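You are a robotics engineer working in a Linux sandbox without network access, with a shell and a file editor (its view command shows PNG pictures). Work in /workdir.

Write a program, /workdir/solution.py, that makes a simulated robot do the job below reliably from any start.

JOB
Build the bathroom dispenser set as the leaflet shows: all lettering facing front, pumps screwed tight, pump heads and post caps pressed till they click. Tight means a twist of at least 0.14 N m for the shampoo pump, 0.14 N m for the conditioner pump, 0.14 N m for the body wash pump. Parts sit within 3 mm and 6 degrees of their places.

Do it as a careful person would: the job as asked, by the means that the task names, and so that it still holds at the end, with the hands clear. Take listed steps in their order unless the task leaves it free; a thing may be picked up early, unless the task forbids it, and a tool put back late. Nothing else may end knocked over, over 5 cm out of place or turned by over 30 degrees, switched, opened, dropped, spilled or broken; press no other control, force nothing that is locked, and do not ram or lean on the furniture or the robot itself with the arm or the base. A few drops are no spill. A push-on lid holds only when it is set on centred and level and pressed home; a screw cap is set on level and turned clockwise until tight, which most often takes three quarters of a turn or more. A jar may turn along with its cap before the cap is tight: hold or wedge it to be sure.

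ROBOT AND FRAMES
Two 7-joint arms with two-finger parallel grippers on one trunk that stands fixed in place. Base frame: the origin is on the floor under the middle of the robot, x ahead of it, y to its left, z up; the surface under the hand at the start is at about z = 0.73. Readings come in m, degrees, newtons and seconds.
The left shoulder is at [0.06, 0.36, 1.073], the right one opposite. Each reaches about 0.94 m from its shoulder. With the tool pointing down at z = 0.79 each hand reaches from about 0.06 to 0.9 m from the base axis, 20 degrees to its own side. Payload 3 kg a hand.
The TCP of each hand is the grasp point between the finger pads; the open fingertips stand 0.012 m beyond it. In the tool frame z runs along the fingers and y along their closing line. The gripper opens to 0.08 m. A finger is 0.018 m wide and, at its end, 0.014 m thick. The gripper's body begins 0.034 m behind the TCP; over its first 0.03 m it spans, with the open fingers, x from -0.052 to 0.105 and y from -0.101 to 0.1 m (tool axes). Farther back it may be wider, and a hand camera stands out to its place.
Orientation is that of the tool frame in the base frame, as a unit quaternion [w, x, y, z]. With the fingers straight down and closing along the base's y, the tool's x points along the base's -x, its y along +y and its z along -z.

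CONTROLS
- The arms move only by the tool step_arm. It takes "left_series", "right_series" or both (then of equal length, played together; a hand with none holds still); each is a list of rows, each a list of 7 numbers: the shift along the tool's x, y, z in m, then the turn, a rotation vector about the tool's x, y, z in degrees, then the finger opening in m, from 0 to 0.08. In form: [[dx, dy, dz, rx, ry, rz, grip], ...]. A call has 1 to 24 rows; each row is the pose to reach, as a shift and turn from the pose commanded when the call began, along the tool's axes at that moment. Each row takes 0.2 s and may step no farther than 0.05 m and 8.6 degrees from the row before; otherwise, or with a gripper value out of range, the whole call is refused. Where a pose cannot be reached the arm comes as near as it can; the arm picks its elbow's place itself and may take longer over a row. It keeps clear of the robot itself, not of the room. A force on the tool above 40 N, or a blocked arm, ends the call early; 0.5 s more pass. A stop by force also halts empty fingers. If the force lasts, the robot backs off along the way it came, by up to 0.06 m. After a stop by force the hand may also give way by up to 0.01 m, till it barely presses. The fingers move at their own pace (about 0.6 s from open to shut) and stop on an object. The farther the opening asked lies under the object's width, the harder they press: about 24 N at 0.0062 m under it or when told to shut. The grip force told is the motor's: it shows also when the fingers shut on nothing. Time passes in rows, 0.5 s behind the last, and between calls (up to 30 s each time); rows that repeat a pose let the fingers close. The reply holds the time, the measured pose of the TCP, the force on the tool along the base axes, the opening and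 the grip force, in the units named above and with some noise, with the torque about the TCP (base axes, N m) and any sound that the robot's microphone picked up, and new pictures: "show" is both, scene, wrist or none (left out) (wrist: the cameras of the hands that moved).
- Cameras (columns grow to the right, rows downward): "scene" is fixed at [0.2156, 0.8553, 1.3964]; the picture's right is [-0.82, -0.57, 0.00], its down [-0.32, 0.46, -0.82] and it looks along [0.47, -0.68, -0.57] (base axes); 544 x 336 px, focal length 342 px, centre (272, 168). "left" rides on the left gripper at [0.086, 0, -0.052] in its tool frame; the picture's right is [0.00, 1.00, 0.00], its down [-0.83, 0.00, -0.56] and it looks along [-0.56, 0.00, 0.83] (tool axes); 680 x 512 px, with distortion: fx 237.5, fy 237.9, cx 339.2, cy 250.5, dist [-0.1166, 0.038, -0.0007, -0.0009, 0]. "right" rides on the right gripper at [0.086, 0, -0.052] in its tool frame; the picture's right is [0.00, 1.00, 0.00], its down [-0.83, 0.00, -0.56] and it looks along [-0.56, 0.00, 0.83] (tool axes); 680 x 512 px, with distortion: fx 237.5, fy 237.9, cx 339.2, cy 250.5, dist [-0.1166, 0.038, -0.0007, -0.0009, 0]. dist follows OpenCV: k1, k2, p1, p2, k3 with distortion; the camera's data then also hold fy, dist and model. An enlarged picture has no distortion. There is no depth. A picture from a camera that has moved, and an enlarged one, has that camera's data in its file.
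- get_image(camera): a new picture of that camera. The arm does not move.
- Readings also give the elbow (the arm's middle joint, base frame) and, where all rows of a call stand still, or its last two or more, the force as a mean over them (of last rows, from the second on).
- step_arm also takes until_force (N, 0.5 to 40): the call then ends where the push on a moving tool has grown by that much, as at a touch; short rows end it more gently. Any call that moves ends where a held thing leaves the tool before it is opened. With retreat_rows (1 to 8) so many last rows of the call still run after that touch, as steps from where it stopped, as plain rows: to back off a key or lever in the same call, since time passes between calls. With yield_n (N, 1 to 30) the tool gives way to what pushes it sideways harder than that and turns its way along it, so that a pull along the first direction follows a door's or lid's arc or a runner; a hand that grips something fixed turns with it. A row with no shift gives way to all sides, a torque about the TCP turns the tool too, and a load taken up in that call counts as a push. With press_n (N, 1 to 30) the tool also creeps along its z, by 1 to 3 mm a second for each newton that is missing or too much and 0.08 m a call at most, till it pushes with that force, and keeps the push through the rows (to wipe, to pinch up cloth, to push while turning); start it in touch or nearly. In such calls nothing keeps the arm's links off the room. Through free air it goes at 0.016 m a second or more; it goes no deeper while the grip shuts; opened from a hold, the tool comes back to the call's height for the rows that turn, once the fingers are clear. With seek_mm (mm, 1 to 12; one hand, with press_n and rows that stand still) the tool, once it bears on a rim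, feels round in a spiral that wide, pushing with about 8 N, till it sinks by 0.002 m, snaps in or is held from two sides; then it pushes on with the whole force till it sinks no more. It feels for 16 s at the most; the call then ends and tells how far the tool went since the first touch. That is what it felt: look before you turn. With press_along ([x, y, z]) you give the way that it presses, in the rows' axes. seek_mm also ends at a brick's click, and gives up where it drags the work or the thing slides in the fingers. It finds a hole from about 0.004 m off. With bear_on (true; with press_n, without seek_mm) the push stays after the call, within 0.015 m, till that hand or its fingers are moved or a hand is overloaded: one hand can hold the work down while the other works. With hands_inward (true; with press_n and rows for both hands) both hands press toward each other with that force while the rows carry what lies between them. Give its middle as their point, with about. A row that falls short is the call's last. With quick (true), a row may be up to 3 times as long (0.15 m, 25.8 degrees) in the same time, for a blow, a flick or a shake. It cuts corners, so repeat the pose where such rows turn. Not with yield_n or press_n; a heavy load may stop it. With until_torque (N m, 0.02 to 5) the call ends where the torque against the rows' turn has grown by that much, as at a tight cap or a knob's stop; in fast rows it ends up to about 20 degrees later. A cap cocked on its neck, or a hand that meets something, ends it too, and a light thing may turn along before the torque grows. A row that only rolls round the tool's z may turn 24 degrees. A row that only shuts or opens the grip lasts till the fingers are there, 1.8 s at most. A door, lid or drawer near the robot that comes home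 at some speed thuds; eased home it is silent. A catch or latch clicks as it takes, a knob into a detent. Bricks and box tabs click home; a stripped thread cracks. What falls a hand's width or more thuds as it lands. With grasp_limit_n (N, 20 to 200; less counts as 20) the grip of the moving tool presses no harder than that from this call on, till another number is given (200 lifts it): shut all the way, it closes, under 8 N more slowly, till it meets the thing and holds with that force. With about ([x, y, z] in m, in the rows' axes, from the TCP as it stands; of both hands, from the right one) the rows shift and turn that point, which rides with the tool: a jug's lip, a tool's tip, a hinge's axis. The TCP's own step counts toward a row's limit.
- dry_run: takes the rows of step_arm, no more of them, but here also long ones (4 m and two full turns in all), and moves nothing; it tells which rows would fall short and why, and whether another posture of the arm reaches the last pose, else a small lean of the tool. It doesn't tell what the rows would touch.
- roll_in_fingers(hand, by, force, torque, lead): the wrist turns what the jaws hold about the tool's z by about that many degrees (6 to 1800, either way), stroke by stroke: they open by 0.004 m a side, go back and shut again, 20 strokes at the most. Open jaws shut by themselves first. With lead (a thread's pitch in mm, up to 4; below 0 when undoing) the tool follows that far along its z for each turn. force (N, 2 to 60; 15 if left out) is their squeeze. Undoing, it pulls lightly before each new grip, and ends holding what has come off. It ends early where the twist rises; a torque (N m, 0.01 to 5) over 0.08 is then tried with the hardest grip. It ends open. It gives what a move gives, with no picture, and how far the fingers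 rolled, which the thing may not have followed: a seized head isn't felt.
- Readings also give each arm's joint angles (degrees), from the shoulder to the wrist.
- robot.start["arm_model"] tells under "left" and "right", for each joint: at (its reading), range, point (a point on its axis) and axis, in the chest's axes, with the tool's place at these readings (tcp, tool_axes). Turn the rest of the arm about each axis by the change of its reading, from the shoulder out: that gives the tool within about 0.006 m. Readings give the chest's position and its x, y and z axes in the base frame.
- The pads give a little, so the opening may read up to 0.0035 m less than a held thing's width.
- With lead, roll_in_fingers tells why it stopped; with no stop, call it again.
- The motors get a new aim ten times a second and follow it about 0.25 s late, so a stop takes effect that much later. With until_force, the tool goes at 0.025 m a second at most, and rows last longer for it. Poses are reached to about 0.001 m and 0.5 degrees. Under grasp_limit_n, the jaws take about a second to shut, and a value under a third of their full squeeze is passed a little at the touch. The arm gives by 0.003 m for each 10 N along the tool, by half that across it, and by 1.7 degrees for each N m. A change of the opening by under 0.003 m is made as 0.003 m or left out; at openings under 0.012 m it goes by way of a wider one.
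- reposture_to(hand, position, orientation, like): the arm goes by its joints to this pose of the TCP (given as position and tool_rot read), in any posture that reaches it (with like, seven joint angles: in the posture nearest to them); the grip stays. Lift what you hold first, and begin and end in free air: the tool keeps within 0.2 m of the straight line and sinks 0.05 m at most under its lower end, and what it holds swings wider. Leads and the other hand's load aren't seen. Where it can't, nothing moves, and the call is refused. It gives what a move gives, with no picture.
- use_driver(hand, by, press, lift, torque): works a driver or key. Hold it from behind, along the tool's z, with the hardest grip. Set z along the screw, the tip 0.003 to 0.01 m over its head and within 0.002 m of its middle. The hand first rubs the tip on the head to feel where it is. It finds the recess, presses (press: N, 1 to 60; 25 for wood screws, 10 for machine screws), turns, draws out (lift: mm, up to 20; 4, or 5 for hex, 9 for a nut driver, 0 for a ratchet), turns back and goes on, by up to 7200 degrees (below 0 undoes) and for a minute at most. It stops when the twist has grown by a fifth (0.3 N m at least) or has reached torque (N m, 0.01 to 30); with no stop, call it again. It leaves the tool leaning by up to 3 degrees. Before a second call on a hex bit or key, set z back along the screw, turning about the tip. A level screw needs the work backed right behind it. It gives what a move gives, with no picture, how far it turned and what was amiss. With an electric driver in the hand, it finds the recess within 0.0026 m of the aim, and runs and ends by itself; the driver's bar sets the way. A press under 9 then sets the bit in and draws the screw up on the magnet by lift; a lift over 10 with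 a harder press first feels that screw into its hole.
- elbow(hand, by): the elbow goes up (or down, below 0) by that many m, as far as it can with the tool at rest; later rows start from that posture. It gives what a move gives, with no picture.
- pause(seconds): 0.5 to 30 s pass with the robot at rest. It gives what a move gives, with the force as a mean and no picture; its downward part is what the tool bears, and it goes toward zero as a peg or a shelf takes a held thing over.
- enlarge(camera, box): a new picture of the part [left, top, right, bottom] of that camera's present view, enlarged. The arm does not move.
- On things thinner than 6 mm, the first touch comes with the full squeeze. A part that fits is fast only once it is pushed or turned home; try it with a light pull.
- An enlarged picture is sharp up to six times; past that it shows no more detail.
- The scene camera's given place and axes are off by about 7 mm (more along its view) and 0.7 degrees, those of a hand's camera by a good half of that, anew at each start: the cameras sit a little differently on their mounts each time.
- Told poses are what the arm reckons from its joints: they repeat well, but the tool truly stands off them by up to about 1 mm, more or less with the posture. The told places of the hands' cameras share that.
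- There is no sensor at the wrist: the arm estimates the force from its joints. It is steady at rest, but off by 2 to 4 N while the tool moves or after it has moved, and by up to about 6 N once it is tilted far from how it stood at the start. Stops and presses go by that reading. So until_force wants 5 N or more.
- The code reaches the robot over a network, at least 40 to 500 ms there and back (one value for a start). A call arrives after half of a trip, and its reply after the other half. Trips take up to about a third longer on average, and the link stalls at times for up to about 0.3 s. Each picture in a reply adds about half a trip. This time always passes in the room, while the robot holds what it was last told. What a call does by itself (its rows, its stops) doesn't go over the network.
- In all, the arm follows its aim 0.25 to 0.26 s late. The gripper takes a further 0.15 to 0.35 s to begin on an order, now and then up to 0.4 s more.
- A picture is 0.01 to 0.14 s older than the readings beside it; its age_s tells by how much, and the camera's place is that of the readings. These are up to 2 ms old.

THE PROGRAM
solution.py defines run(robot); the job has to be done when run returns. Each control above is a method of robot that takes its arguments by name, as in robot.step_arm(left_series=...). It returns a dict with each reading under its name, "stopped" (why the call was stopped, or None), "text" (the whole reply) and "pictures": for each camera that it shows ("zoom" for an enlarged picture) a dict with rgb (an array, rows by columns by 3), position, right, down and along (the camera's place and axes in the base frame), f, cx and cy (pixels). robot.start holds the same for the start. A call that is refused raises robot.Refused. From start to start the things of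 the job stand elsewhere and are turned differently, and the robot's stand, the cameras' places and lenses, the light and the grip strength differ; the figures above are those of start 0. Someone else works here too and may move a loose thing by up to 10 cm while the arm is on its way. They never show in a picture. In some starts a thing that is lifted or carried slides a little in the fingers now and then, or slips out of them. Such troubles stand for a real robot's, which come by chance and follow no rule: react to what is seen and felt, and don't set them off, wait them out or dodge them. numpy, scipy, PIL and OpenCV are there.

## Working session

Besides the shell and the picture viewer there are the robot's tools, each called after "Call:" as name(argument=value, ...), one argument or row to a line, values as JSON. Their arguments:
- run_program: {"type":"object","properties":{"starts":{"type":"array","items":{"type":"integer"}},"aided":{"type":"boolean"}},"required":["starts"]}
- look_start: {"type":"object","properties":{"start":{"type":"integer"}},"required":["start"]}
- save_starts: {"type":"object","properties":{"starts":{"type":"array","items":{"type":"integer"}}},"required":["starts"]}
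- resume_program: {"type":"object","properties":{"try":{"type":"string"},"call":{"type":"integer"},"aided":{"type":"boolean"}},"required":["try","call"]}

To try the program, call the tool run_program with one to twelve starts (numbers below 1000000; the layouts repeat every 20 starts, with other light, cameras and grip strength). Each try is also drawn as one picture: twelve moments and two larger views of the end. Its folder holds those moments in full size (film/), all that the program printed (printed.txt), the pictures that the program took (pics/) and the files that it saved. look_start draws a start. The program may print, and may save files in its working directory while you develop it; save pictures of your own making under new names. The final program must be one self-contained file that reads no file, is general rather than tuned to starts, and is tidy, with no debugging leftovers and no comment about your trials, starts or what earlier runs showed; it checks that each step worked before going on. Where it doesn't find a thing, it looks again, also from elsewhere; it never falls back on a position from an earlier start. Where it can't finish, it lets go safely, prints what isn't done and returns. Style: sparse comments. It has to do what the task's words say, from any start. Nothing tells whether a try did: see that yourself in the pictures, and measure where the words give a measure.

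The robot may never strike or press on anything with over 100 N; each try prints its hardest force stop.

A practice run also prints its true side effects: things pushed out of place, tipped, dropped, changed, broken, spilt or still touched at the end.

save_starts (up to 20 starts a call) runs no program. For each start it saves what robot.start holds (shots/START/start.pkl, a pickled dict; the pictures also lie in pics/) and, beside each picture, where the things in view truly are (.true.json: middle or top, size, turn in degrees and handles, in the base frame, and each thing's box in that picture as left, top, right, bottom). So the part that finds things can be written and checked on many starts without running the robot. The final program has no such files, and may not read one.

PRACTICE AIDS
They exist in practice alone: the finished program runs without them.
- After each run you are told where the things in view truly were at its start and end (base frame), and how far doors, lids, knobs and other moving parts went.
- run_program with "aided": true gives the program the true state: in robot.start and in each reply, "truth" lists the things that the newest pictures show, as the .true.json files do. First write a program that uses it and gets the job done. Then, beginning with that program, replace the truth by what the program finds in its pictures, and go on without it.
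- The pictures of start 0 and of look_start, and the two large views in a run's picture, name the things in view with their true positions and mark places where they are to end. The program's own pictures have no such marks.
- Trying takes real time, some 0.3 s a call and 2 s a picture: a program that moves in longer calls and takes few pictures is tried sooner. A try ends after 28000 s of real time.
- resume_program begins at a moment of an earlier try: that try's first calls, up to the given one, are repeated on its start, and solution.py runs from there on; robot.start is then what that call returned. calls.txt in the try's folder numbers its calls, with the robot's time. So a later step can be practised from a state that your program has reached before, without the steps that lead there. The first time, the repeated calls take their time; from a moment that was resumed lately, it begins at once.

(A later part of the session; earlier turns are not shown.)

Call:
run_program(
  starts=[80,88,91,94,98,81,83,85],
  aided=true,
)

```text
start 80: the program ran to its end; ended at 1189 s after 508 calls; force stops 0; side effects: none; picture: runs/050_start80/film.png
truly, at the start (base frame, m): dispenser stand middle [0.662, 0.018, 0.794], turned -174.0 degrees; shampoo bottle middle [0.559, 0.572, 0.791], turned 22.0 degrees; shampoo name plate middle [0.592, 0.31, 0.748], turned -83.0 degrees; conditioner bottle middle [0.753, 0.161, 0.791], turned 62.0 degrees; conditioner name plate middle [0.602, 0.228, 0.748], turned -83.0 degrees; body wash bottle middle [0.812, 0.582, 0.791], turned -77.0 degrees; body wash name plate middle [0.582, 0.391, 0.748], turned -83.0 degrees; lock bar middle [0.723, 0.38, 0.746], turned -77.0 degrees; shampoo pump middle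 [0.782, -0.137, 0.806], turned -73.0 degrees; shampoo pump head middle [0.652, -0.248, 0.74], turned -107.0 degrees; conditioner pump middle [0.798, -0.193, 0.806], turned -73.0 degrees; conditioner pump head middle [0.622, -0.089, 0.74], turned -111.0 degrees; body wash pump middle [0.815, -0.248, 0.806], turned -73.0 degrees; body wash pump head middle [0.547, -0.153, 0.74], turned -24.0 degrees; post cap middle [0.712, -0.186, 0.739], turned -58.0 degrees; post cap middle [0.716, -0.076, 0.739], turned -90.0 degrees
truly, at the end (base frame, m): dispenser stand middle [0.662, 0.018, 0.794], turned -174.0 degrees; shampoo bottle middle [0.725, 0.009, 0.803], turned -173.0 degrees; shampoo name plate middle [0.72, 0.065, 0.756], turned -174.0 degrees; conditioner bottle middle [0.664, 0.002, 0.803], turned -174.0 degrees; conditioner name plate middle [0.657, 0.059, 0.756], turned -174.0 degrees; body wash bottle middle [0.602, -0.005, 0.803], turned -173.0 degrees; body wash name plate middle [0.595, 0.052, 0.756], turned -174.0 degrees; lock bar middle [0.664, 0.002, 0.843], turned 6.0 degrees; shampoo pump middle [0.725, 0.009, 0.828], turned -171.0 degrees; shampoo pump head middle [0.724, 0.02, 0.889], turned -174.0 degrees; conditioner pump middle [0.664, 0.002, 0.828], turned -52.0 degrees; conditioner pump head middle [0.663, 0.014, 0.889], turned -174.0 degrees; body wash pump middle [0.602, -0.005, 0.828], turned -69.0 degrees; body wash pump head middle [0.601, 0.007, 0.888], turned -174.0 degrees; post cap middle [0.769, 0.013, 0.857], turned -25.0 degrees; post cap middle [0.558, -0.009, 0.857], turned 119.0 degrees
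#508 NOT PLACED []

start 88: the program ran to its end; ended at 1265 s after 551 calls; force stops 0; side effects: none; picture: runs/050_start88/film.png
truly, at the start (base frame, m): dispenser stand middle [0.683, -0.03, 0.794], turned -171.0 degrees; shampoo bottle middle [0.694, 0.149, 0.791], turned 13.0 degrees; shampoo name plate middle [0.495, 0.21, 0.748], turned -95.0 degrees; conditioner bottle middle [0.806, 0.26, 0.791], turned 114.0 degrees; conditioner name plate middle [0.489, 0.128, 0.748], turned -95.0 degrees; body wash bottle middle [0.776, 0.159, 0.791], turned 43.0 degrees; body wash name plate middle [0.502, 0.291, 0.748], turned -95.0 degrees; lock bar middle [0.579, 0.198, 0.746], turned -89.0 degrees; shampoo pump middle [0.742, -0.215, 0.806], turned -80.0 degrees; shampoo pump head middle [0.661, -0.45, 0.74], turned -68.0 degrees; conditioner pump middle [0.752, -0.272, 0.806], turned -80.0 degrees; conditioner pump head middle [0.645, -0.237, 0.74], turned -95.0 degrees; body wash pump middle [0.763, -0.329, 0.806], turned -80.0 degrees; body wash pump head middle [0.547, -0.246, 0.74], turned -86.0 degrees; post cap middle [0.673, -0.195, 0.739], turned -116.0 degrees; post cap middle [0.635, -0.396, 0.739], turned -79.0 degrees
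truly, at the end (base frame, m): dispenser stand middle [0.6, -0.039, 0.794], turned -140.0 degrees; shampoo bottle middle [0.658, -0.011, 0.803], turned -139.0 degrees; shampoo name plate middle [0.62, 0.033, 0.756], turned -140.0 degrees; conditioner bottle middle [0.611, -0.052, 0.803], turned -140.0 degrees; conditioner name plate middle [0.573, -0.008, 0.756], turned -139.0 degrees; body wash bottle middle [0.563, -0.092, 0.803], turned -139.0 degrees; body wash name plate middle [0.527, -0.048, 0.756], turned -140.0 degrees; lock bar middle [0.611, -0.051, 0.843], turned 40.0 degrees; shampoo pump middle [0.658, -0.011, 0.828], turned -34.0 degrees; shampoo pump head middle [0.65, -0.002, 0.889], turned -140.0 degrees; conditioner pump middle [0.611, -0.052, 0.827], turned -79.0 degrees; conditioner pump head middle [0.603, -0.043, 0.889], turned -139.0 degrees; body wash pump middle [0.563, -0.092, 0.828], turned -35.0 degrees; body wash pump head middle [0.556, -0.082, 0.888], turned -140.0 degrees; post cap middle [0.529, -0.12, 0.857], turned -125.0 degrees; post cap middle [0.691, 0.017, 0.857], turned -68.0 degrees
#505 Trouble: the left arm fell short by 92 mm and 0 degrees.
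#551 NOT PLACED []

start 91: the program ran to its end; ended at 2392 s after 1082 calls; force stops 0; side effects: none; picture: runs/050_start91/film.png
truly, at the start (base frame, m): dispenser stand middle [0.693, 0.021, 0.794], turned -57.0 degrees; shampoo bottle middle [0.835, 0.381, 0.791], turned 103.0 degrees; shampoo name plate middle [0.579, 0.345, 0.748], turned -97.0 degrees; conditioner bottle middle [0.756, 0.253, 0.791], turned -80.0 degrees; conditioner name plate middle [0.569, 0.264, 0.748], turned -97.0 degrees; body wash bottle middle [0.672, 0.48, 0.791], turned 46.0 degrees; body wash name plate middle [0.589, 0.427, 0.748], turned -97.0 degrees; lock bar middle [0.663, 0.29, 0.746], turned -90.0 degrees; shampoo pump middle [0.741, -0.169, 0.806], turned -90.0 degrees; shampoo pump head middle [0.644, -0.363, 0.74], turned -166.0 degrees; conditioner pump middle [0.741, -0.227, 0.806], turned -90.0 degrees; conditioner pump head middle [0.659, -0.182, 0.74], turned -54.0 degrees; body wash pump middle [0.741, -0.285, 0.806], turned -90.0 degrees; body wash pump head middle [0.601, -0.26, 0.74], turned -179.0 degrees; post cap middle [0.585, -0.175, 0.739], turned -68.0 degrees; post cap middle [0.679, -0.309, 0.739], turned -63.0 degrees
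truly, at the end (base frame, m): dispenser stand middle [0.56, 0.0, 0.794], turned -90.0 degrees; shampoo bottle middle [0.576, 0.062, 0.803], turned -89.0 degrees; shampoo name plate middle [0.518, 0.062, 0.756], turned -90.0 degrees; conditioner bottle middle [0.576, 0.0, 0.803], turned -89.0 degrees; conditioner name plate middle [0.518, -0.001, 0.756], turned -90.0 degrees; body wash bottle middle [0.576, -0.062, 0.803], turned -90.0 degrees; body wash name plate middle [0.518, -0.062, 0.756], turned -90.0 degrees; lock bar middle [0.576, 0.0, 0.843], turned -90.0 degrees; shampoo pump middle [0.576, 0.062, 0.828], turned -128.0 degrees; shampoo pump head middle [0.564, 0.062, 0.888], turned -89.0 degrees; conditioner pump middle [0.576, 0.0, 0.828], turned -86.0 degrees; conditioner pump head middle [0.564, 0.0, 0.889], turned -90.0 degrees; body wash pump middle [0.576, -0.062, 0.827], turned -70.0 degrees; body wash pump head middle [0.564, -0.062, 0.889], turned -86.0 degrees; post cap middle [0.576, -0.106, 0.857], turned 130.0 degrees; post cap middle [0.576, 0.106, 0.857], turned 60.0 degrees
#198 Trouble: the lock bar does not sit in its place.
#355 Trouble: the lock bar did not go in.
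#365 Trouble: something is in the way of the lock bar.
#532 Trouble: the lock bar did not go in.
#632 MOVED t1352 post cap by 95 [0.585, -0.175, 0.739] y-68.0 -> [0.56, -0.267, 0.739] y-67.0 tilt 0
#634 Trouble: the left post cap is not where it was.
#942 Trouble: the left arm fell short by 35 mm and 1 degrees.
#983 Trouble: the left arm fell short by 14 mm and 1 degrees.
#984 Trouble: the left arm fell short by 272 mm and 4 degrees.
#1082 NOT PLACED []

start 94: the program ran to its end; ended at 1523 s after 614 calls; force stops 0; side effects: none; picture: runs/050_start94/film.png
truly, at the start (base frame, m): dispenser stand middle [0.676, 0.006, 0.794], turned 171.0 degrees; shampoo bottle middle [0.818, 0.156, 0.791], turned -176.0 degrees; shampoo name plate middle [0.563, 0.341, 0.748], turned -100.0 degrees; conditioner bottle middle [0.643, 0.507, 0.791], turned -26.0 degrees; conditioner name plate middle [0.548, 0.26, 0.748], turned -100.0 degrees; body wash bottle middle [0.794, 0.453, 0.791], turned 116.0 degrees; body wash name plate middle [0.577, 0.421, 0.748], turned -100.0 degrees; lock bar middle [0.702, 0.261, 0.746], turned -65.0 degrees; shampoo pump middle [0.807, -0.195, 0.806], turned -119.0 degrees; shampoo pump head middle [0.659, -0.346, 0.74], turned -119.0 degrees; conditioner pump middle [0.779, -0.246, 0.806], turned -119.0 degrees; conditioner pump head middle [0.651, -0.138, 0.74], turned -112.0 degrees; body wash pump middle [0.751, -0.297, 0.806], turned -119.0 degrees; body wash pump head middle [0.561, -0.241, 0.74], turned 78.0 degrees; post cap middle [0.575, -0.142, 0.739], turned 96.0 degrees; post cap middle [0.628, -0.271, 0.739], turned -104.0 degrees
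truly, at the end (base frame, m): dispenser stand middle [0.56, 0.04, 0.794], turned -90.0 degrees; shampoo bottle middle [0.576, 0.102, 0.803], turned -90.0 degrees; shampoo name plate middle [0.518, 0.101, 0.756], turned -90.0 degrees; conditioner bottle middle [0.576, 0.04, 0.803], turned -89.0 degrees; conditioner name plate middle [0.519, 0.04, 0.756], turned -90.0 degrees; body wash bottle middle [0.577, -0.022, 0.803], turned -88.0 degrees; body wash name plate middle [0.519, -0.023, 0.756], turned -90.0 degrees; lock bar middle [0.577, 0.04, 0.843], turned -90.0 degrees; shampoo pump middle [0.576, 0.102, 0.827], turned -91.0 degrees; shampoo pump head middle [0.564, 0.102, 0.889], turned -89.0 degrees; conditioner pump middle [0.576, 0.04, 0.827], turned -109.0 degrees; conditioner pump head middle [0.564, 0.04, 0.888], turned -90.0 degrees; body wash pump middle [0.577, -0.022, 0.828], turned -86.0 degrees; body wash pump head middle [0.565, -0.022, 0.889], turned -89.0 degrees; post cap middle [0.576, 0.146, 0.857], turned 56.0 degrees; post cap middle [0.577, -0.066, 0.857], turned -104.0 degrees
#381 MOVED t986 conditioner pump head by 97 [0.651, -0.138, 0.74] y-112.0 -> [0.62, -0.23, 0.74] y-91.0 tilt 0
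#383 Trouble: the conditioner pump head is not where it was.
#488 Trouble: the left arm fell short by 12 mm and 0 degrees.
#543 Trouble: the left arm fell short by 109 mm and 1 degrees.
#614 NOT PLACED []

start 98: the program ran to its end; ended at 1295 s after 545 calls; force stops 0; side effects: none; picture: runs/050_start98/film.png
truly, at the start (base frame, m): dispenser stand middle [0.591, -0.01, 0.794], turned 19.0 degrees; shampoo bottle middle [0.848, 0.393, 0.791], turned 33.0 degrees; shampoo name plate middle [0.451, 0.342, 0.748], turned -86.0 degrees; conditioner bottle middle [0.632, 0.284, 0.791], turned 157.0 degrees; conditioner name plate middle [0.458, 0.261, 0.748], turned -86.0 degrees; body wash bottle middle [0.468, 0.144, 0.791], turned -105.0 degrees; body wash name plate middle [0.445, 0.424, 0.748], turned -86.0 degrees; lock bar middle [0.549, 0.244, 0.746], turned -98.0 degrees; shampoo pump middle [0.697, -0.169, 0.806], turned -97.0 degrees; shampoo pump head middle [0.56, -0.371, 0.74], turned -157.0 degrees; conditioner pump middle [0.69, -0.226, 0.806], turned -97.0 degrees; conditioner pump head middle [0.486, -0.183, 0.74], turned -94.0 degrees; body wash pump middle [0.683, -0.284, 0.806], turned -97.0 degrees; body wash pump head middle [0.492, -0.239, 0.74], turned -94.0 degrees; post cap middle [0.575, -0.22, 0.739], turned -10.0 degrees; post cap middle [0.448, -0.14, 0.739], turned -106.0 degrees
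truly, at the end (base frame, m): dispenser stand middle [0.541, -0.041, 0.794], turned -70.0 degrees; shampoo bottle middle [0.535, 0.023, 0.803], turned -69.0 degrees; shampoo name plate middle [0.481, 0.004, 0.756], turned -70.0 degrees; conditioner bottle middle [0.556, -0.035, 0.803], turned -69.0 degrees; conditioner name plate middle [0.503, -0.055, 0.756], turned -70.0 degrees; body wash bottle middle [0.577, -0.093, 0.803], turned -69.0 degrees; body wash name plate middle [0.524, -0.113, 0.756], turned -70.0 degrees; lock bar middle [0.556, -0.035, 0.843], turned 110.0 degrees; shampoo pump middle [0.535, 0.023, 0.828], turned -67.0 degrees; shampoo pump head middle [0.523, 0.019, 0.889], turned -70.0 degrees; conditioner pump middle [0.556, -0.035, 0.828], turned -86.0 degrees; conditioner pump head middle [0.545, -0.039, 0.889], turned -71.0 degrees; body wash pump middle [0.577, -0.093, 0.828], turned -66.0 degrees; body wash pump head middle [0.566, -0.097, 0.889], turned -71.0 degrees; post cap middle [0.592, -0.135, 0.857], turned -14.0 degrees; post cap middle [0.52, 0.064, 0.857], turned -93.0 degrees
#544 NOT PLACED []

start 81: the program ran to its end; ended at 1228 s after 539 calls; force stops 0; side effects: none; picture: runs/050_start81/film.png
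truly, at the start (base frame, m): dispenser stand middle [0.51, -0.096, 0.794], turned 6.0 degrees; shampoo bottle middle [0.659, 0.052, 0.791], turned -39.0 degrees; shampoo name plate middle [0.427, 0.21, 0.748], turned -86.0 degrees; conditioner bottle middle [0.537, 0.399, 0.791], turned 46.0 degrees; conditioner name plate middle [0.432, 0.129, 0.748], turned -86.0 degrees; body wash bottle middle [0.781, 0.188, 0.791], turned 95.0 degrees; body wash name plate middle [0.421, 0.292, 0.748], turned -86.0 degrees; lock bar middle [0.537, 0.171, 0.746], turned -67.0 degrees; shampoo pump middle [0.655, -0.234, 0.806], turned -109.0 degrees; shampoo pump head middle [0.543, -0.295, 0.74], turned -2.0 degrees; conditioner pump middle [0.636, -0.289, 0.806], turned -109.0 degrees; conditioner pump head middle [0.451, -0.202, 0.74], turned -88.0 degrees; body wash pump middle [0.617, -0.343, 0.806], turned -109.0 degrees; body wash pump head middle [0.408, -0.305, 0.74], turned 13.0 degrees; post cap middle [0.51, -0.228, 0.739], turned -58.0 degrees; post cap middle [0.543, -0.366, 0.739], turned -122.0 degrees
truly, at the end (base frame, m): dispenser stand middle [0.52, -0.06, 0.794], turned -60.0 degrees; shampoo bottle middle [0.503, 0.003, 0.803], turned -60.0 degrees; shampoo name plate middle [0.453, -0.027, 0.756], turned -60.0 degrees; conditioner bottle middle [0.534, -0.051, 0.803], turned -60.0 degrees; conditioner name plate middle [0.484, -0.08, 0.756], turned -60.0 degrees; body wash bottle middle [0.565, -0.105, 0.803], turned -59.0 degrees; body wash name plate middle [0.515, -0.133, 0.756], turned -61.0 degrees; lock bar middle [0.534, -0.051, 0.843], turned -60.0 degrees; shampoo pump middle [0.503, 0.003, 0.828], turned -135.0 degrees; shampoo pump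 head middle [0.492, -0.003, 0.889], turned -62.0 degrees; conditioner pump middle [0.534, -0.051, 0.827], turned -99.0 degrees; conditioner pump head middle [0.524, -0.057, 0.889], turned -61.0 degrees; body wash pump middle [0.565, -0.105, 0.828], turned -137.0 degrees; body wash pump head middle [0.554, -0.111, 0.889], turned -61.0 degrees; post cap middle [0.481, 0.04, 0.857], turned -68.0 degrees; post cap middle [0.587, -0.144, 0.857], turned -129.0 degrees
#538 NOT PLACED []

start 83: the program ran to its end; ended at 1182 s after 528 calls; force stops 0; side effects: none; picture: runs/050_start83/film.png
truly, at the start (base frame, m): dispenser stand middle [0.675, -0.169, 0.794], turned -176.0 degrees; shampoo bottle middle [0.701, 0.277, 0.791], turned -95.0 degrees; shampoo name plate middle [0.505, 0.208, 0.748], turned -80.0 degrees; conditioner bottle middle [0.63, -0.004, 0.791], turned 37.0 degrees; conditioner name plate middle [0.519, 0.127, 0.748], turned -80.0 degrees; body wash bottle middle [0.639, 0.375, 0.791], turned 130.0 degrees; body wash name plate middle [0.491, 0.288, 0.748], turned -80.0 degrees; lock bar middle [0.6, 0.165, 0.746], turned -91.0 degrees; shampoo pump middle [0.758, -0.326, 0.806], turned -125.0 degrees; shampoo pump head middle [0.567, -0.478, 0.74], turned -71.0 degrees; conditioner pump middle [0.725, -0.373, 0.806], turned -125.0 degrees; conditioner pump head middle [0.545, -0.284, 0.74], turned -70.0 degrees; body wash pump middle [0.691, -0.42, 0.806], turned -125.0 degrees; body wash pump head middle [0.512, -0.382, 0.74], turned -86.0 degrees; post cap middle [0.605, -0.276, 0.739], turned -88.0 degrees; post cap middle [0.588, -0.422, 0.739], turned 90.0 degrees
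truly, at the end (base frame, m): dispenser stand middle [0.681, -0.12, 0.794], turned -130.0 degrees; shampoo bottle middle [0.733, -0.083, 0.803], turned -129.0 degrees; shampoo name plate middle [0.689, -0.046, 0.756], turned -130.0 degrees; conditioner bottle middle [0.693, -0.13, 0.803], turned -129.0 degrees; conditioner name plate middle [0.649, -0.093, 0.756], turned -130.0 degrees; body wash bottle middle [0.653, -0.178, 0.803], turned -129.0 degrees; body wash name plate middle [0.609, -0.141, 0.756], turned -130.0 degrees; lock bar middle [0.694, -0.13, 0.843], turned -130.0 degrees; shampoo pump middle [0.733, -0.083, 0.827], turned -148.0 degrees; shampoo pump head middle [0.724, -0.075, 0.889], turned -131.0 degrees; conditioner pump middle [0.693, -0.13, 0.828], turned -126.0 degrees; conditioner pump head middle [0.684, -0.123, 0.888], turned -129.0 degrees; body wash pump middle [0.653, -0.178, 0.828], turned -86.0 degrees; body wash pump head middle [0.644, -0.17, 0.889], turned -131.0 degrees; post cap middle [0.625, -0.212, 0.857], turned -156.0 degrees; post cap middle [0.761, -0.049, 0.857], turned 51.0 degrees
#528 NOT PLACED []

start 85: the program ran to its end; ended at 1431 s after 601 calls; force stops 0; side effects: none; picture: runs/050_start85/film.png
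truly, at the start (base frame, m): dispenser stand middle [0.555, 0.075, 0.794], turned -81.0 degrees; shampoo bottle middle [0.679, 0.432, 0.791], turned 131.0 degrees; shampoo name plate middle [0.417, 0.285, 0.748], turned -99.0 degrees; conditioner bottle middle [0.727, 0.548, 0.791], turned -163.0 degrees; conditioner name plate middle [0.405, 0.204, 0.748], turned -99.0 degrees; body wash bottle middle [0.65, 0.336, 0.791], turned -117.0 degrees; body wash name plate middle [0.43, 0.366, 0.748], turned -99.0 degrees; lock bar middle [0.554, 0.376, 0.746], turned -87.0 degrees; shampoo pump middle [0.665, -0.15, 0.806], turned -115.0 degrees; shampoo pump head middle [0.514, -0.167, 0.74], turned -92.0 degrees; conditioner pump middle [0.641, -0.203, 0.806], turned -115.0 degrees; conditioner pump head middle [0.446, -0.124, 0.74], turned -110.0 degrees; body wash pump middle [0.617, -0.256, 0.806], turned -115.0 degrees; body wash pump head middle [0.419, -0.22, 0.74], turned -61.0 degrees; post cap middle [0.536, -0.118, 0.739], turned -7.0 degrees; post cap middle [0.49, -0.252, 0.739], turned -71.0 degrees
truly, at the end (base frame, m): dispenser stand middle [0.555, 0.075, 0.794], turned -81.0 degrees; shampoo bottle middle [0.561, 0.139, 0.803], turned -80.0 degrees; shampoo name plate middle [0.505, 0.13, 0.756], turned -81.0 degrees; conditioner bottle middle [0.571, 0.078, 0.803], turned -80.0 degrees; conditioner name plate middle [0.515, 0.068, 0.756], turned -81.0 degrees; body wash bottle middle [0.581, 0.017, 0.803], turned -80.0 degrees; body wash name plate middle [0.525, 0.007, 0.756], turned -81.0 degrees; lock bar middle [0.571, 0.078, 0.843], turned -81.0 degrees; shampoo pump middle [0.561, 0.139, 0.827], turned -80.0 degrees; shampoo pump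 head middle [0.55, 0.138, 0.888], turned -82.0 degrees; conditioner pump middle [0.571, 0.078, 0.827], turned -101.0 degrees; conditioner pump head middle [0.559, 0.076, 0.889], turned -81.0 degrees; body wash pump middle [0.581, 0.017, 0.827], turned -80.0 degrees; body wash pump head middle [0.569, 0.015, 0.889], turned -80.0 degrees; post cap middle [0.588, -0.027, 0.857], turned -2.0 degrees; post cap middle [0.554, 0.182, 0.857], turned -78.0 degrees
#56 Trouble: the shampoo bottle slipped out of the fingers.
#57 MOVED t151 shampoo bottle by 8 [0.652, 0.547, 0.762] y-114.0 -> [0.654, 0.547, 0.754] y-84.0 tilt 90
#600 NOT PLACED []
```

```bash
cd /workdir/runs/050_start91; grep -n "" log.txt | sed -n '/before lock bar/,/before left post cap/p' | grep -v "cand \|face " | cut -c1-220 | awk '/bears/{c++; if(c>7) next} !/bears/{c=0} {print}' | head -150
```

```text
118:== state 145 before lock bar
119:  #145 v35 t338 c52 pick lock bar (663.2 290.4 742.3 y-90.0 t0.0) left 0.046 (0.0 0.0 7.0 y180.0 t180.0) -38 
120:  #147 v35 t348 c52 felt   0.7 left [ 2.3 -1.7 -0.4] 
121:  #148 v36 t348 c52 sight lock bar (663.2 290.3 742.0 y-89.9 t0.0) 0.766  | err 0.2 0.3 0.0 y0.1 truetilt 0
122:  #149 v36 t352 c52 felt   0.7 left [ 1.7 -0.3  1.1] 
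123:  #150 v36 t354 c52 gripped   39.800 31.100 
124:  #153 v37 t360 c55 holdfits   0.72/0.0/-0.1 0.72/0.0/-0.1 0.73/0.0/-0.1 0.69/0.2/0.0 0.75/0.2/-0.1 0.63/0.7/0.1 
125:  #153 v37 t360 c55 sight lock bar (686.6 -0.4 876.9 y-90.0 t0.2) 0.754 hold (0.0 0.9 -0.2 y-0.1 t0.2)  | err 0.6 -0.4 -0.1 y-0.0 truetilt 0
126:  #154 v38 t360 c55 sight stand (559.3 -0.6 731.1 y-90.1 t0.0) 0.713  | err -0.7 -0.6 0.6 y-0.1 truetilt 0
127:  #155 v39 t360 c55 sight stand (562.9 -1.0 731.0 y-89.9 t0.0) 0.753  | err 2.9 -1.0 0.5 y0.1 truetilt 0
128:  #157 v39 t372 c55 felt   0.3 left [ 1.6 -1.3 -1.6] 
129:  #158 v39 t374 c55 felt   0.6 left [ 0.2  0.  -0.6] 
130:  #159 v39 t375 c55 bears   [ 0.2 -0.2  0.1] [ 1.  -0.8  0. ] 0 
131:  #160 v39 t376 c55 bears   [ 0.3 -0.4  1.2] [1.2 0.3 2.6] 0 
132:  #161 v39 t377 c55 bears   [ 0.2 -0.3  3.6] [ 1.6 -0.3  6.1] 0 
133:  #162 v39 t379 c55 bears   [ 0.4 -0.2  2.8] [-0.6  0.7  1.9] 4 
134:  #163 v39 t381 c55 bears   [ 0.7 -0.2  2.5] [-0.1  1.6  3.9] 4 
135:  #164 v39 t383 c55 bears   [ 0.5 -0.4  2.8] [ 0.  -0.5  4.5] 4 
136:  #165 v39 t385 c55 bears   [ 0.  -0.2  2.4] [ 1.8 -0.3  3.6] 4 
166:  #198 v40 t443 c56 sight lock bar (577.4 -0.5 843.2 y-90.1 t0.0) 0.520 placed (-0.5 -1.5 3.5 y-0.3 t0.0) 0.31 0.52 0.32  | err 1.4 -0.5 4.2 y-0.1 truetilt 0
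167:Trouble: the lock bar does not sit in its place.
168:  #199 v40 t447 c56 felt   0.3 left [0.9 2.1 1.4] 
169:  #222 v50 t487 c59 found stand (560.0 -0.0 731.0 y-90.1 t0.0) 0.786  | err -0.0 -0.0 0.5 y-0.1 truetilt 0
178:  #222 v50 t487 c68 found left post cap (679.0 -308.8 730.3 y5.9 t0.0)  | err -0.0 0.2 0.8 y0.0 truetilt 0
180:  #222 v50 t487 c68 found right post cap (585.9 -174.3 730.3 y-8.4 t0.0)  | err 0.9 0.7 0.8 y0.0 truetilt 0
181:== state 222 before lock bar
182:  #222 v50 t487 c68 pick lock bar (574.5 0.4 843.2 y89.6 t0.0) right 0.102 (0.0 0.0 7.0 y180.0 t180.0) 10 
183:      #224 reposture_to {} stopped: None {}
184:  #227 v51 t510 c69 sight lock bar (574.2 -7.7 843.1 y90.0 t0.0) 0.465  | err -1.8 -7.7 4.1 y-0.0 truetilt 0
185:  #228 v52 t510 c70 sight lock bar (574.2 -7.1 843.1 y90.0 t0.0) 0.484  | err -1.8 -7.1 4.1 y-0.0 truetilt 0
186:  #229 v52 t515 c70 felt   0.3 left [-1.   0.5  1.5] 
187:  #230 v52 t516 c70 gripped   39.800 30.800 
188:  #233 v53 t521 c72 holdfits   0.27/0.0/-0.5 0.35/0.0/-0.5 0.34/0.0/-0.5 0.36/0.2/-0.4 0.43/0.7/-0.1 0.47/0.1/0.1 
189:  #233 v53 t521 c72 sight lock bar (466.3 -0.1 872.3 y90.1 t0.1) 0.475 hold (0.0 -0.2 -4.6 y0.1 t0.1)  | err -0.7 -7.1 -0.7 y0.1 truetilt 0
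190:  #234 v54 t521 c73 sight stand (559.5 0.4 730.7 y-90.0 t0.0) 0.836  | err -0.5 0.4 0.2 y-0.0 truetilt 0
191:  #236 v54 t532 c73 felt   0.3 left [ 1.2  0.3 -1.5] 
192:  #237 v54 t534 c73 felt   0.6 left [-0.3 -2.  -3. ] 
193:  #238 v54 t535 c73 bears   [ 0.4 -0.4 -0.1] [ 0.3 -0.4 -3.2] 0 
194:  #239 v54 t537 c73 bears   [ 0.5 -0.2  1. ] [ 1.7 -0.8  0.1] 0 
195:  #240 v54 t538 c73 bears   [ 0.7 -0.1  3.4] [ 0.5 -1.7  5.1] 0 
196:  #241 v54 t540 c73 bears   [-0.1 -0.2  2.9] [ 0.4 -0.9  4.2] 4 
197:  #242 v54 t542 c73 bears   [0.7 0.2 2.8] [-0.5 -1.3  4. ] 4 
198:  #243 v54 t544 c73 bears   [ 0.5 -0.2  2.7] [-1.6  0.6  2.7] 4 
199:  #244 v54 t546 c73 bears   [ 0.3 -0.3  2.9] [-0.6 -1.9  4.8] 4 
225:  #271 v54 t600 c73 felt   0.7 left [ 0.9 -0.1 -3.1] 
226:  #272 v54 t601 c73 felt   0.5 left [ 0.9 -1.1 -2.8] 
227:  #274 v55 t604 c75 holdfits   0.47/0.0/0.0 0.36/0.0/-0.4 0.39/0.0/-0.3 0.36/0.1/-0.4 0.46/0.8/-0.3 0.48/0.1/-0.0 
228:  #274 v55 t604 c75 sight lock bar (685.5 -0.0 877.2 y90.0 t0.0) 0.474 hold (0.0 -0.0 0.3 y0.0 t0.0)  | err -0.5 -7.0 -0.8 y0.0 truetilt 0
229:  #275 v56 t604 c75 sight stand (558.7 0.1 730.4 y-90.0 t0.0) 0.710  | err -1.3 0.1 -0.1 y-0.0 truetilt 0
230:  #276 v57 t604 c76 sight stand (558.8 0.1 730.5 y-90.0 t0.0) 0.708  | err -1.2 0.1 -0.0 y-0.0 truetilt 0
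231:  #278 v57 t616 c76 felt   0.0 left [-0.6 -0.3 -2.3] 
232:  #279 v57 t618 c76 felt   0.6 left [-0.1 -0.8 -1.5] 
233:  #280 v57 t619 c76 bears   [ 0.5 -0.  -0. ] [ 1.3 -1.5 -1.5] 0 
234:  #281 v57 t620 c76 bears   [0.6 0.3 1.2] [0.6 0.1 2.8] 0 
235:  #282 v57 t621 c76 bears   [0.6 0.3 3.6] [-0.4 -0.8  7.3] 0 
236:  #283 v57 t623 c76 bears   [0.6 0.2 2.9] [-1.5 -1.6  4.4] 4 
237:  #284 v57 t625 c76 bears   [-0.   0.2  2.7] [-1.4 -2.   2.1] 4 
238:  #285 v57 t627 c76 bears   [0.5 0.3 3. ] [-0.8 -1.8  2.5] 4 
239:  #286 v57 t630 c76 bears   [-0.1 -0.1  2.8] [-2.2 -1.6  2.4] 4 
265:  #313 v57 t684 c76 felt   0.5 left [ 1.6  0.9 -3.5] 
266:  #314 v57 t685 c76 felt   0.2 left [ 1.2 -0.4 -3.4] 
267:  #316 v58 t688 c79 holdfits   0.48/0.0/-0.2 0.41/0.0/-0.2 0.37/0.0/0.1 0.47/0.8/-0.4 0.38/0.4/0.2 0.49/0.1/-0.2 
268:  #316 v58 t688 c79 sight lock bar (684.7 0.6 876.7 y90.0 t0.1) 0.493 hold (0.0 -0.0 0.3 y-0.2 t0.1)  | err -0.3 -7.4 -0.3 y0.0 truetilt 0
269:  #317 v59 t688 c79 sight stand (558.5 0.2 730.3 y-89.9 t0.0) 0.709  | err -1.5 0.2 -0.2 y0.1 truetilt 0
270:  #318 v60 t688 c79 sight stand (558.5 0.3 730.2 y-89.9 t0.0) 0.729  | err -1.5 0.3 -0.3 y0.1 truetilt 0
271:  #320 v60 t700 c80 felt   0.3 left [-0.2 -1.9 -2.1] 
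272:  #321 v60 t702 c80 felt   0.5 left [-0.8  0.2 -1.8] 
273:  #322 v60 t703 c80 bears   [ 0.   0.1 -0.1] [-0.3 -1.  -1.3] 0 
274:  #323 v60 t704 c80 bears   [0.4 0.4 1.5] [ 0.8 -1.   2.6] 0 
275:  #324 v60 t706 c80 bears   [0.7 0.3 2.7] [-1.4 -0.6  2.8] 4 
276:  #325 v60 t708 c80 bears   [0.5 0.5 2.8] [-1.1 -1.6  2. ] 4 
277:  #326 v60 t710 c80 bears   [-0.2  0.4  2.8] [ 0.4 -1.2  2.5] 4 
278:  #327 v60 t712 c80 bears   [-0.1  0.2  2.8] [-0.6 -1.1  1.6] 4 
279:  #328 v60 t714 c80 bears   [0.3 0.4 2.7] [-1.  -2.5  3.4] 4 
304:  #354 v60 t766 c80 felt   0.7 left [ 0.8  0.6 -2.4] 
305:  #355 v60 t768 c80 felt   0.6 left [ 2.1 -0.5 -2.6] 
306:Trouble: the lock bar did not go in.
307:  #357 v60 t771 c80 felt   0.3 left [ 0.   1.9 -3.6] 
308:  #358 v60 t772 c80 felt   0.3 left [ 0.   1.9 -3.6] 
309:  #363 v61 t788 c83 holdfits   0.44/0.0/0.1 0.29/0.0/-0.3 0.43/0.0/0.0 0.32/0.2/-0.2 0.46/0.9/-0.3 0.50/0.2/-0.0 
310:  #363 v61 t788 c83 sight lock bar (574.4 -7.6 873.5 y89.8 t0.3) 0.496 hold (0.0 0.2 -0.2 y-0.0 t0.2)  | err -0.6 -7.7 -1.5 y-0.2 truetilt 0
311:      #364 step_arm {'until_force': np.float64(10.4)} stopped: stopped in row 6 (right hand): touch {}
312:  #364 v61 t792 c83 felt   9.4 left [ 0.8 -0.9 -2.7] 
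313:Trouble: something is in the way of the lock bar.
314:  #370 v62 t808 c86 holdfits   0.49/0.0/-0.0 0.49/0.0/-0.0 0.49/0.0/-0.0 0.47/0.4/-0.2 0.48/0.4/-0.2 0.48/0.3/0.0 
315:  #370 v62 t808 c86 sight lock bar (574.2 -8.3 872.2 y90.0 t0.1) 0.494 hold (-0.0 -0.1 0.3 y-0.0 t0.0)  | err -0.8 -7.3 -0.8 y0.0 truetilt 0
316:  #371 v62 t813 c86 felt   1.3 left [ 0.7 -0.3 -3.1] 
317:  #372 v62 t814 c86 bears   [ 0.5 -0.5 -0.9] [ 0.8  0.5 -1.7] 0 
318:  #373 v62 t816 c86 bears   [ 0.5 -0.5 -1.1] [ 1.1  0.7 -1.6] 0 
319:  #374 v62 t817 c86 bears   [ 0.5 -0.5 -1.2] [ 1.   1.  -1.6] 0 
320:  #375 v62 t818 c86 bears   [ 0.6 -0.4 -1.4] [-0.7  0.5 -1.7] 0 
321:      #391 reposture_to {} stopped: None {}
322:  #401 v72 t867 c89 found stand (560.0 0.1 730.3 y-89.9 t0.0) 0.765  | err -0.0 0.1 -0.2 y0.1 truetilt 0
330:  #401 v72 t867 c96 found left post cap (585.7 -174.1 730.3 y-12.6 t0.0)  | err 0.7 0.9 0.8 y0.0 truetilt 0
332:  #401 v72 t867 c97 found right post cap (678.9 -308.4 730.3 y-13.0 t0.0)  | err -0.1 0.6 0.8 y0.0 truetilt 0
333:== state 401 before lock bar
334:  #401 v72 t867 c97 pick lock bar (575.6 -7.8 843.1 y90.1 t0.0) right 0.411 (0.0 0.0 9.0 y180.0 t165.0) 7 
335:  #405 v73 t887 c98 sight lock bar (575.9 -6.4 843.2 y90.1 t0.0) 0.405  | err 0.9 -5.4 4.2 y0.1 truetilt 0
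336:  #406 v74 t887 c98 sight lock bar (575.9 -6.5 843.2 y90.1 t0.0) 0.467  | err 0.9 -5.5 4.2 y0.1 truetilt 0
337:  #407 v74 t892 c98 felt   0.7 left [-0.4  0.3 -1. ] 
338:  #408 v74 t893 c98 gripped   39.800 30.800 
339:  #411 v75 t898 c101 holdfits   0.35/0.0/0.1 0.54/0.0/0.1 0.53/0.0/0.1 0.55/0.2/0.1 0.55/0.2/0.1 0.42/2.7/-0.5 
340:  #411 v75 t898 c101 sight lock bar (465.2 -0.1 872.1 y90.2 t0.0) 0.540 hold (0.0 0.6 -4.8 y0.1 t0.0)  | err -0.8 -6.1 -0.9 y0.2 truetilt 0
341:  #412 v76 t898 c101 sight stand (559.8 0.2 730.2 y-89.9 t0.0) 0.832  | err -0.2 0.2 -0.3 y0.1 truetilt 0
342:  #414 v76 t909 c101 felt   0.2 left [ 0.1 -1.4 -1.8] 
343:  #415 v76 t911 c101 felt   0.5 left [ 1.5  0.6 -1.3] 
344:  #416 v76 t912 c101 bears   [ 0.2 -0.3 -0.4] [ 0.7 -0.4 -1.4] 0 
345:  #417 v76 t913 c101 bears   [ 0.5 -0.2  1. ] [ 0.6 -1.   1.1] 0 
346:  #418 v76 t914 c101 bears   [0.6 0.  3.3] [-0.7 -2.3  6.7] 0 
347:  #419 v76 t916 c101 bears   [0.4 0.3 2.7] [-0.1 -1.8  4.2] 4 
348:  #420 v76 t918 c101 bears   [0.  0.2 2.9] [-1.3 -0.6  3.8] 4 
349:  #421 v76 t920 c101 bears   [0.6 0.3 2.7] [-0.4  0.   4.6] 4 
350:  #422 v76 t922 c101 bears   [0.6 0.1 2.8] [-1.1 -1.4  4.4] 4 
376:  #449 v76 t976 c101 felt   0.3 left [ 0.9 -0.5 -2. ] 
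377:  #450 v76 t978 c101 felt   0.5 left [ 1.6  0.1 -4.1] 
378:  #452 v77 t980 c104 holdfits   0.56/0.0/-0.1 0.56/0.0/-0.1 0.56/0.0/-0.1 0.53/0.3/-0.1 0.52/0.3/-0.1 0.40/2.6/-0.0 
379:  #452 v77 t980 c104 sight lock bar (686.3 0.5 875.8 y90.1 t0.0) 0.557 hold (-0.0 -0.0 -0.3 y-0.1 t0.0)  | err -0.7 -5.5 -1.2 y0.1 truetilt 0
380:  #453 v78 t980 c104 sight stand (558.8 -0.1 729.9 y-89.8 t0.0) 0.694  | err -1.2 -0.1 -0.6 y0.2 truetilt 0
381:  #454 v79 t980 c104 sight stand (558.8 -0.2 729.8 y-89.8 t0.0) 0.722  | err -1.2 -0.2 -0.7 y0.2 truetilt 0
382:  #456 v79 t992 c105 felt   0.1 left [-0.2  0.  -2.4] 
383:  #457 v79 t994 c105 felt   0.6 left [ 0.9 -1.  -1.4] 
384:  #458 v79 t996 c105 bears   [ 0.3 -0.4 -0. ] [ 1.  -0.8 -0.6] 0 
385:  #459 v79 t997 c105 bears   [ 0.5 -0.5  0.6] [ 1.1 -0.7  0.8] 0 
386:  #460 v79 t998 c105 bears   [ 0.6 -0.4  3. ] [-0.5 -2.   6.3] 0 
387:  #461 v79 t1000 c105 bears   [0.1 0.3 3. ] [-1.3 -1.4  2.8] 4 
388:  #462 v79 t1002 c105 bears   [0.2 0.8 3. ] [-1.3 -0.3  2.9] 4 
389:  #463 v79 t1004 c105 bears   [ 0.6 -0.1  3. ] [-0.9 -0.5  3.6] 4 
390:  #464 v79 t1006 c105 bears   [ 0.5 -0.3  2.9] [ 0.4 -1.5  1.1] 4 
416:  #491 v79 t1060 c105 felt   0.5 left [-0.1 -0.5 -4.4] 
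417:  #492 v79 t1062 c105 felt   0.5 left [ 0.3 -0.1 -3.1] 
418:  #494 v80 t1064 c107 holdfits   0.52/0.0/-0.1 0.52/0.0/-0.1 0.52/0.0/-0.1 0.51/0.5/0.0 0.55/0.3/-0.0 0.50/0.5/0.0 
419:  #494 v80 t1064 c107 sight lock bar (684.7 -0.2 875.7 y90.1 t0.4) 0.550 hold (-0.1 -0.0 0.1 y-0.0 t0.3)  | err -0.3 -6.2 -1.3 y0.1 truetilt 0
420:  #495 v81 t1064 c107 sight stand (558.6 -0.2 729.2 y-89.7 t0.0) 0.733  | err -1.4 -0.2 -1.3 y0.3 truetilt 0
421:  #497 v81 t1072 c107 felt   0.8 left [ 0.1  0.4 -2.4] 
422:  #498 v81 t1073 c107 bears   [-0.2 -0.5 -0.3] [ 1.  -0.8 -1.7] 0 
423:  #499 v81 t1074 c107 bears   [ 0.2 -0.5  1.4] [ 1.3 -0.1  3.5] 0 
424:  #500 v81 t1075 c107 bears   [ 0.3 -0.4  3.8] [ 0.1 -1.4  7.7] 0 
425:  #501 v81 t1077 c107 bears   [ 0.3 -0.1  2.6] [ 0.4 -2.3  3.4] 4 
426:  #502 v81 t1079 c107 bears   [ 0.6 -0.1  2.7] [ 0.2 -2.1  1.9] 4 
427:  #503 v81 t1081 c107 bears   [ 0.2 -0.4  2.7] [-1.6 -1.4  3.9] 4 
428:  #504 v81 t1083 c107 bears   [0.5 0.4 2.6] [ 0.3 -1.6  3.3] 4 
454:  #531 v81 t1138 c108 felt   0.7 left [-0.7  0.2 -3.1] 
455:  #532 v81 t1139 c108 felt   0.6 left [ 0.1 -1.  -3.8] 
456:Trouble: the lock bar did not go in.
457:  #534 v81 t1143 c108 felt   0.5 left [ 1.6  0.4 -3.3] 
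458:  #535 v81 t1144 c108 felt   0.5 left [ 1.6  0.4 -3.3] 
459:  #540 v82 t1159 c110 holdfits   0.52/0.0/-0.0 0.52/0.0/-0.0 0.52/0.0/-0.0 0.52/0.0/-0.0 0.52/0.0/-0.0 0.52/0.1/-0.0 
460:  #540 v82 t1159 c110 sight lock bar (575.1 -6.6 874.1 y90.1 t0.3) 0.525 hold (0.0 0.0 0.4 y-0.0 t0.0)  | err -0.9 -5.6 -0.9 y0.1 truetilt 0
461:  #541 v82 t1164 c110 felt   0.6 left [-0.9 -0.3 -2.6] 
462:  #542 v82 t1165 c110 bears   [-0.6  0.3 -0.3] [ 0.1  0.4 -1.7] 0 
```

```bash
cd /workdir/runs; for s in 88 91 94; do echo == $s; grep -n -B7 -A4 "fell short" 050_start$s/log.txt | grep -v "cand \|face \|bears" | cut -c1-260; done
```

```text
== 88
379-  #496 v105 t1148 c137 sight stand (599.2 -39.7 730.8 y-139.6 t0.0) 0.563  | err -0.8 -0.7 0.3 y0.4 truetilt 0
380-  #497 v106 t1148 c138 sight stand (599.5 -39.4 731.1 y-139.8 t0.0) 0.586  | err -0.5 -0.4 0.6 y0.2 truetilt 0
381-  #498 v106 t1153 c138 felt   0.6 left [ 0.2  0.4 -1.3] 
385-      #505 step_arm {} stopped: None {'left hand out of reach, approached as far as the arm can': 'row 3 (row 3: joint 6, 7 at its end (1 is at the shoulder); short by 0.011 m and 0.0 degrees)'}
386:Trouble: the left arm fell short by 92 mm and 0 degrees.
387-      #506 step_arm {'until_force': 15} stopped: None {'left hand out of reach, approached as far as the arm can': 'row 3 (row 3: joint 6, 7 at its end (1 is at the shoulder); short by 0.012 m and 1.0 degrees)'}
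388-      #507 step_arm {} stopped: None {'left hand out of reach, approached as far as the arm can': 'row 1 (row 1: joint 6, 7 at its end (1 is at the shoulder); short by 0.011 m and 1.0 degrees)'}
389-      #508 step_arm {'until_force': 15} stopped: None {'left hand out of reach, approached as far as the arm can': 'row 2 (row 2: joint 6, 7 at its end (1 is at the shoulder); short by 0.013 m and 1.0 degrees)'}
390-      #509 reposture_to {} stopped: None {}
== 91
749-  #934 v158 t2072 c194 sight stand (559.3 -0.4 730.9 y-90.0 t0.0) 0.728  | err -0.7 -0.4 0.4 y-0.0 truetilt 0
750-  #935 v158 t2076 c194 felt   0.4 left [ 0.6  0.1 -0.8] 
755-      #942 step_arm {} stopped: None {'left hand out of reach, approached as far as the arm can': 'row 5 (row 5: joint 5, 6 at its end (1 is at the shoulder); short by 0.022 m and 0.0 degrees)'}
756:Trouble: the left arm fell short by 35 mm and 1 degrees.
757-      #943 step_arm {'until_force': 15} stopped: None {'left hand out of reach, approached as far as the arm can': 'row 2 (row 2: joint 5, 6 at its end (1 is at the shoulder); short by 0.012 m and 1.0 degrees)'}
758-      #944 step_arm {} stopped: None {'left hand out of reach, approached as far as the arm can': 'row 1 (row 1: joint 5, 6 at its end (1 is at the shoulder); short by 0.02 m and 1.0 degrees)'}
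759-      #945 step_arm {'until_force': 15} stopped: None {'left hand out of reach, approached as far as the arm can': 'row 2 (row 2: joint 5, 6 at its end (1 is at the shoulder); short by 0.013 m and 1.0 degrees)'}
760-      #946 reposture_to {} stopped: None {}
--
773-  #975 v171 t2152 c203 pick body wash name plate (590.1 426.7 734.2 y-97.0 t0.0) left 0.000 (-0.0 -5.3 25.8 y-90.0 t154.0) 28 
774-  #977 v171 t2162 c203 felt   0.4 left [1.3 0.3 1.6] 
775-  #978 v172 t2162 c203 sight body wash name plate (590.0 426.6 734.0 y-97.2 t0.0) 0.890  | err 1.0 -0.4 0.0 y-0.2 truetilt 0
776-  #979 v172 t2166 c203 felt   0.8 left [0.9 1.4 0.2] 
777-  #980 v172 t2168 c203 gripped   49.300 31.100 
778-      #983 step_arm {} stopped: None {'left hand out of reach, approached as far as the arm can': 'row 13 (row 13: joint 5, 6 at its end (1 is at the shoulder); short by 0.007 m and 1.0 degrees)'}
779:Trouble: the left arm fell short by 14 mm and 1 degrees.
780-      #984 step_arm {} stopped: None {'left hand out of reach, approached as far as the arm can': 'row 2 (row 2: joint 5, 6 at its end (1 is at the shoulder); short by 0.011 m and 1.0 degrees)'}
781:Trouble: the left arm fell short by 272 mm and 4 degrees.
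782-  #987 v173 t2189 c207 holdfits   0.86/0.0/0.1 0.86/0.0/0.1 0.86/0.0/0.1 0.87/2.3/0.2 0.86/0.2/0.2 0.63/5.7/-0.1 
783-  #987 v173 t2189 c207 sight body wash name plate (592.2 426.4 764.6 y-97.1 t0.0) 0.863 hold (-0.5 0.0 0.3 y0.1 t0.0)  | err 0.2 0.4 0.6 y-0.1 truetilt 0
784-  #988 v173 t2194 c207 felt   0.6 left [0.1 0.4 0.4] 
== 94
370-  #480 v99 t1220 c127 sight stand (560.2 39.9 730.4 y-89.9 t0.0) 0.672  | err 0.2 -0.1 -0.1 y0.1 truetilt 0
371-  #481 v99 t1225 c127 felt   0.5 left [ 1.6  2.4 -0.2] 
376-      #488 step_arm {} stopped: None {'left hand out of reach, approached as far as the arm can': 'row 6 (row 6: joint 5, 6 at its end (1 is at the shoulder); short by 0.013 m and 0.0 degrees)'}
377:Trouble: the left arm fell short by 12 mm and 0 degrees.
378-      #489 step_arm {'until_force': 15} stopped: None {'left hand out of reach, approached as far as the arm can': 'row 2 (row 2: joint 5, 6 at its end (1 is at the shoulder); short by 0.013 m and 1.0 degrees)'}
379-      #491 reposture_to {} stopped: None {}
380-      #494 reposture_to {} stopped: None {}
381-      #506 reposture_to {} stopped: None {}
--
402-  #535 v117 t1349 c139 sight stand (559.7 40.0 730.5 y-89.7 t0.0) 0.676  | err -0.3 -0.0 -0.0 y0.3 truetilt 0
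403-  #536 v117 t1355 c139 felt   1.3 left [ 1.6 -0.2 -1.5] 
408-      #543 step_arm {} stopped: None {'left hand out of reach, approached as far as the arm can': 'row 3 (row 3: joint 5, 6 at its end (1 is at the shoulder); short by 0.021 m and 0.0 degrees)'}
409:Trouble: the left arm fell short by 109 mm and 1 degrees.
410-      #544 step_arm {'until_force': 15} stopped: None {'left hand out of reach, approached as far as the arm can': 'row 3 (row 3: joint 5, 6 at its end (1 is at the shoulder); short by 0.012 m and 1.0 degrees)'}
411-      #545 step_arm {} stopped: None {'left hand out of reach, approached as far as the arm can': 'row 2 (row 2: joint 5, 6 at its end (1 is at the shoulder); short by 0.033 m and 1.0 degrees)'}
412-      #546 step_arm {'until_force': 15} stopped: None {'left hand out of reach, approached as far as the arm can': 'row 2 (row 2: joint 5, 6 at its end (1 is at the shoulder); short by 0.013 m and 1.0 degrees)'}
413-      #547 reposture_to {} stopped: None {}
```

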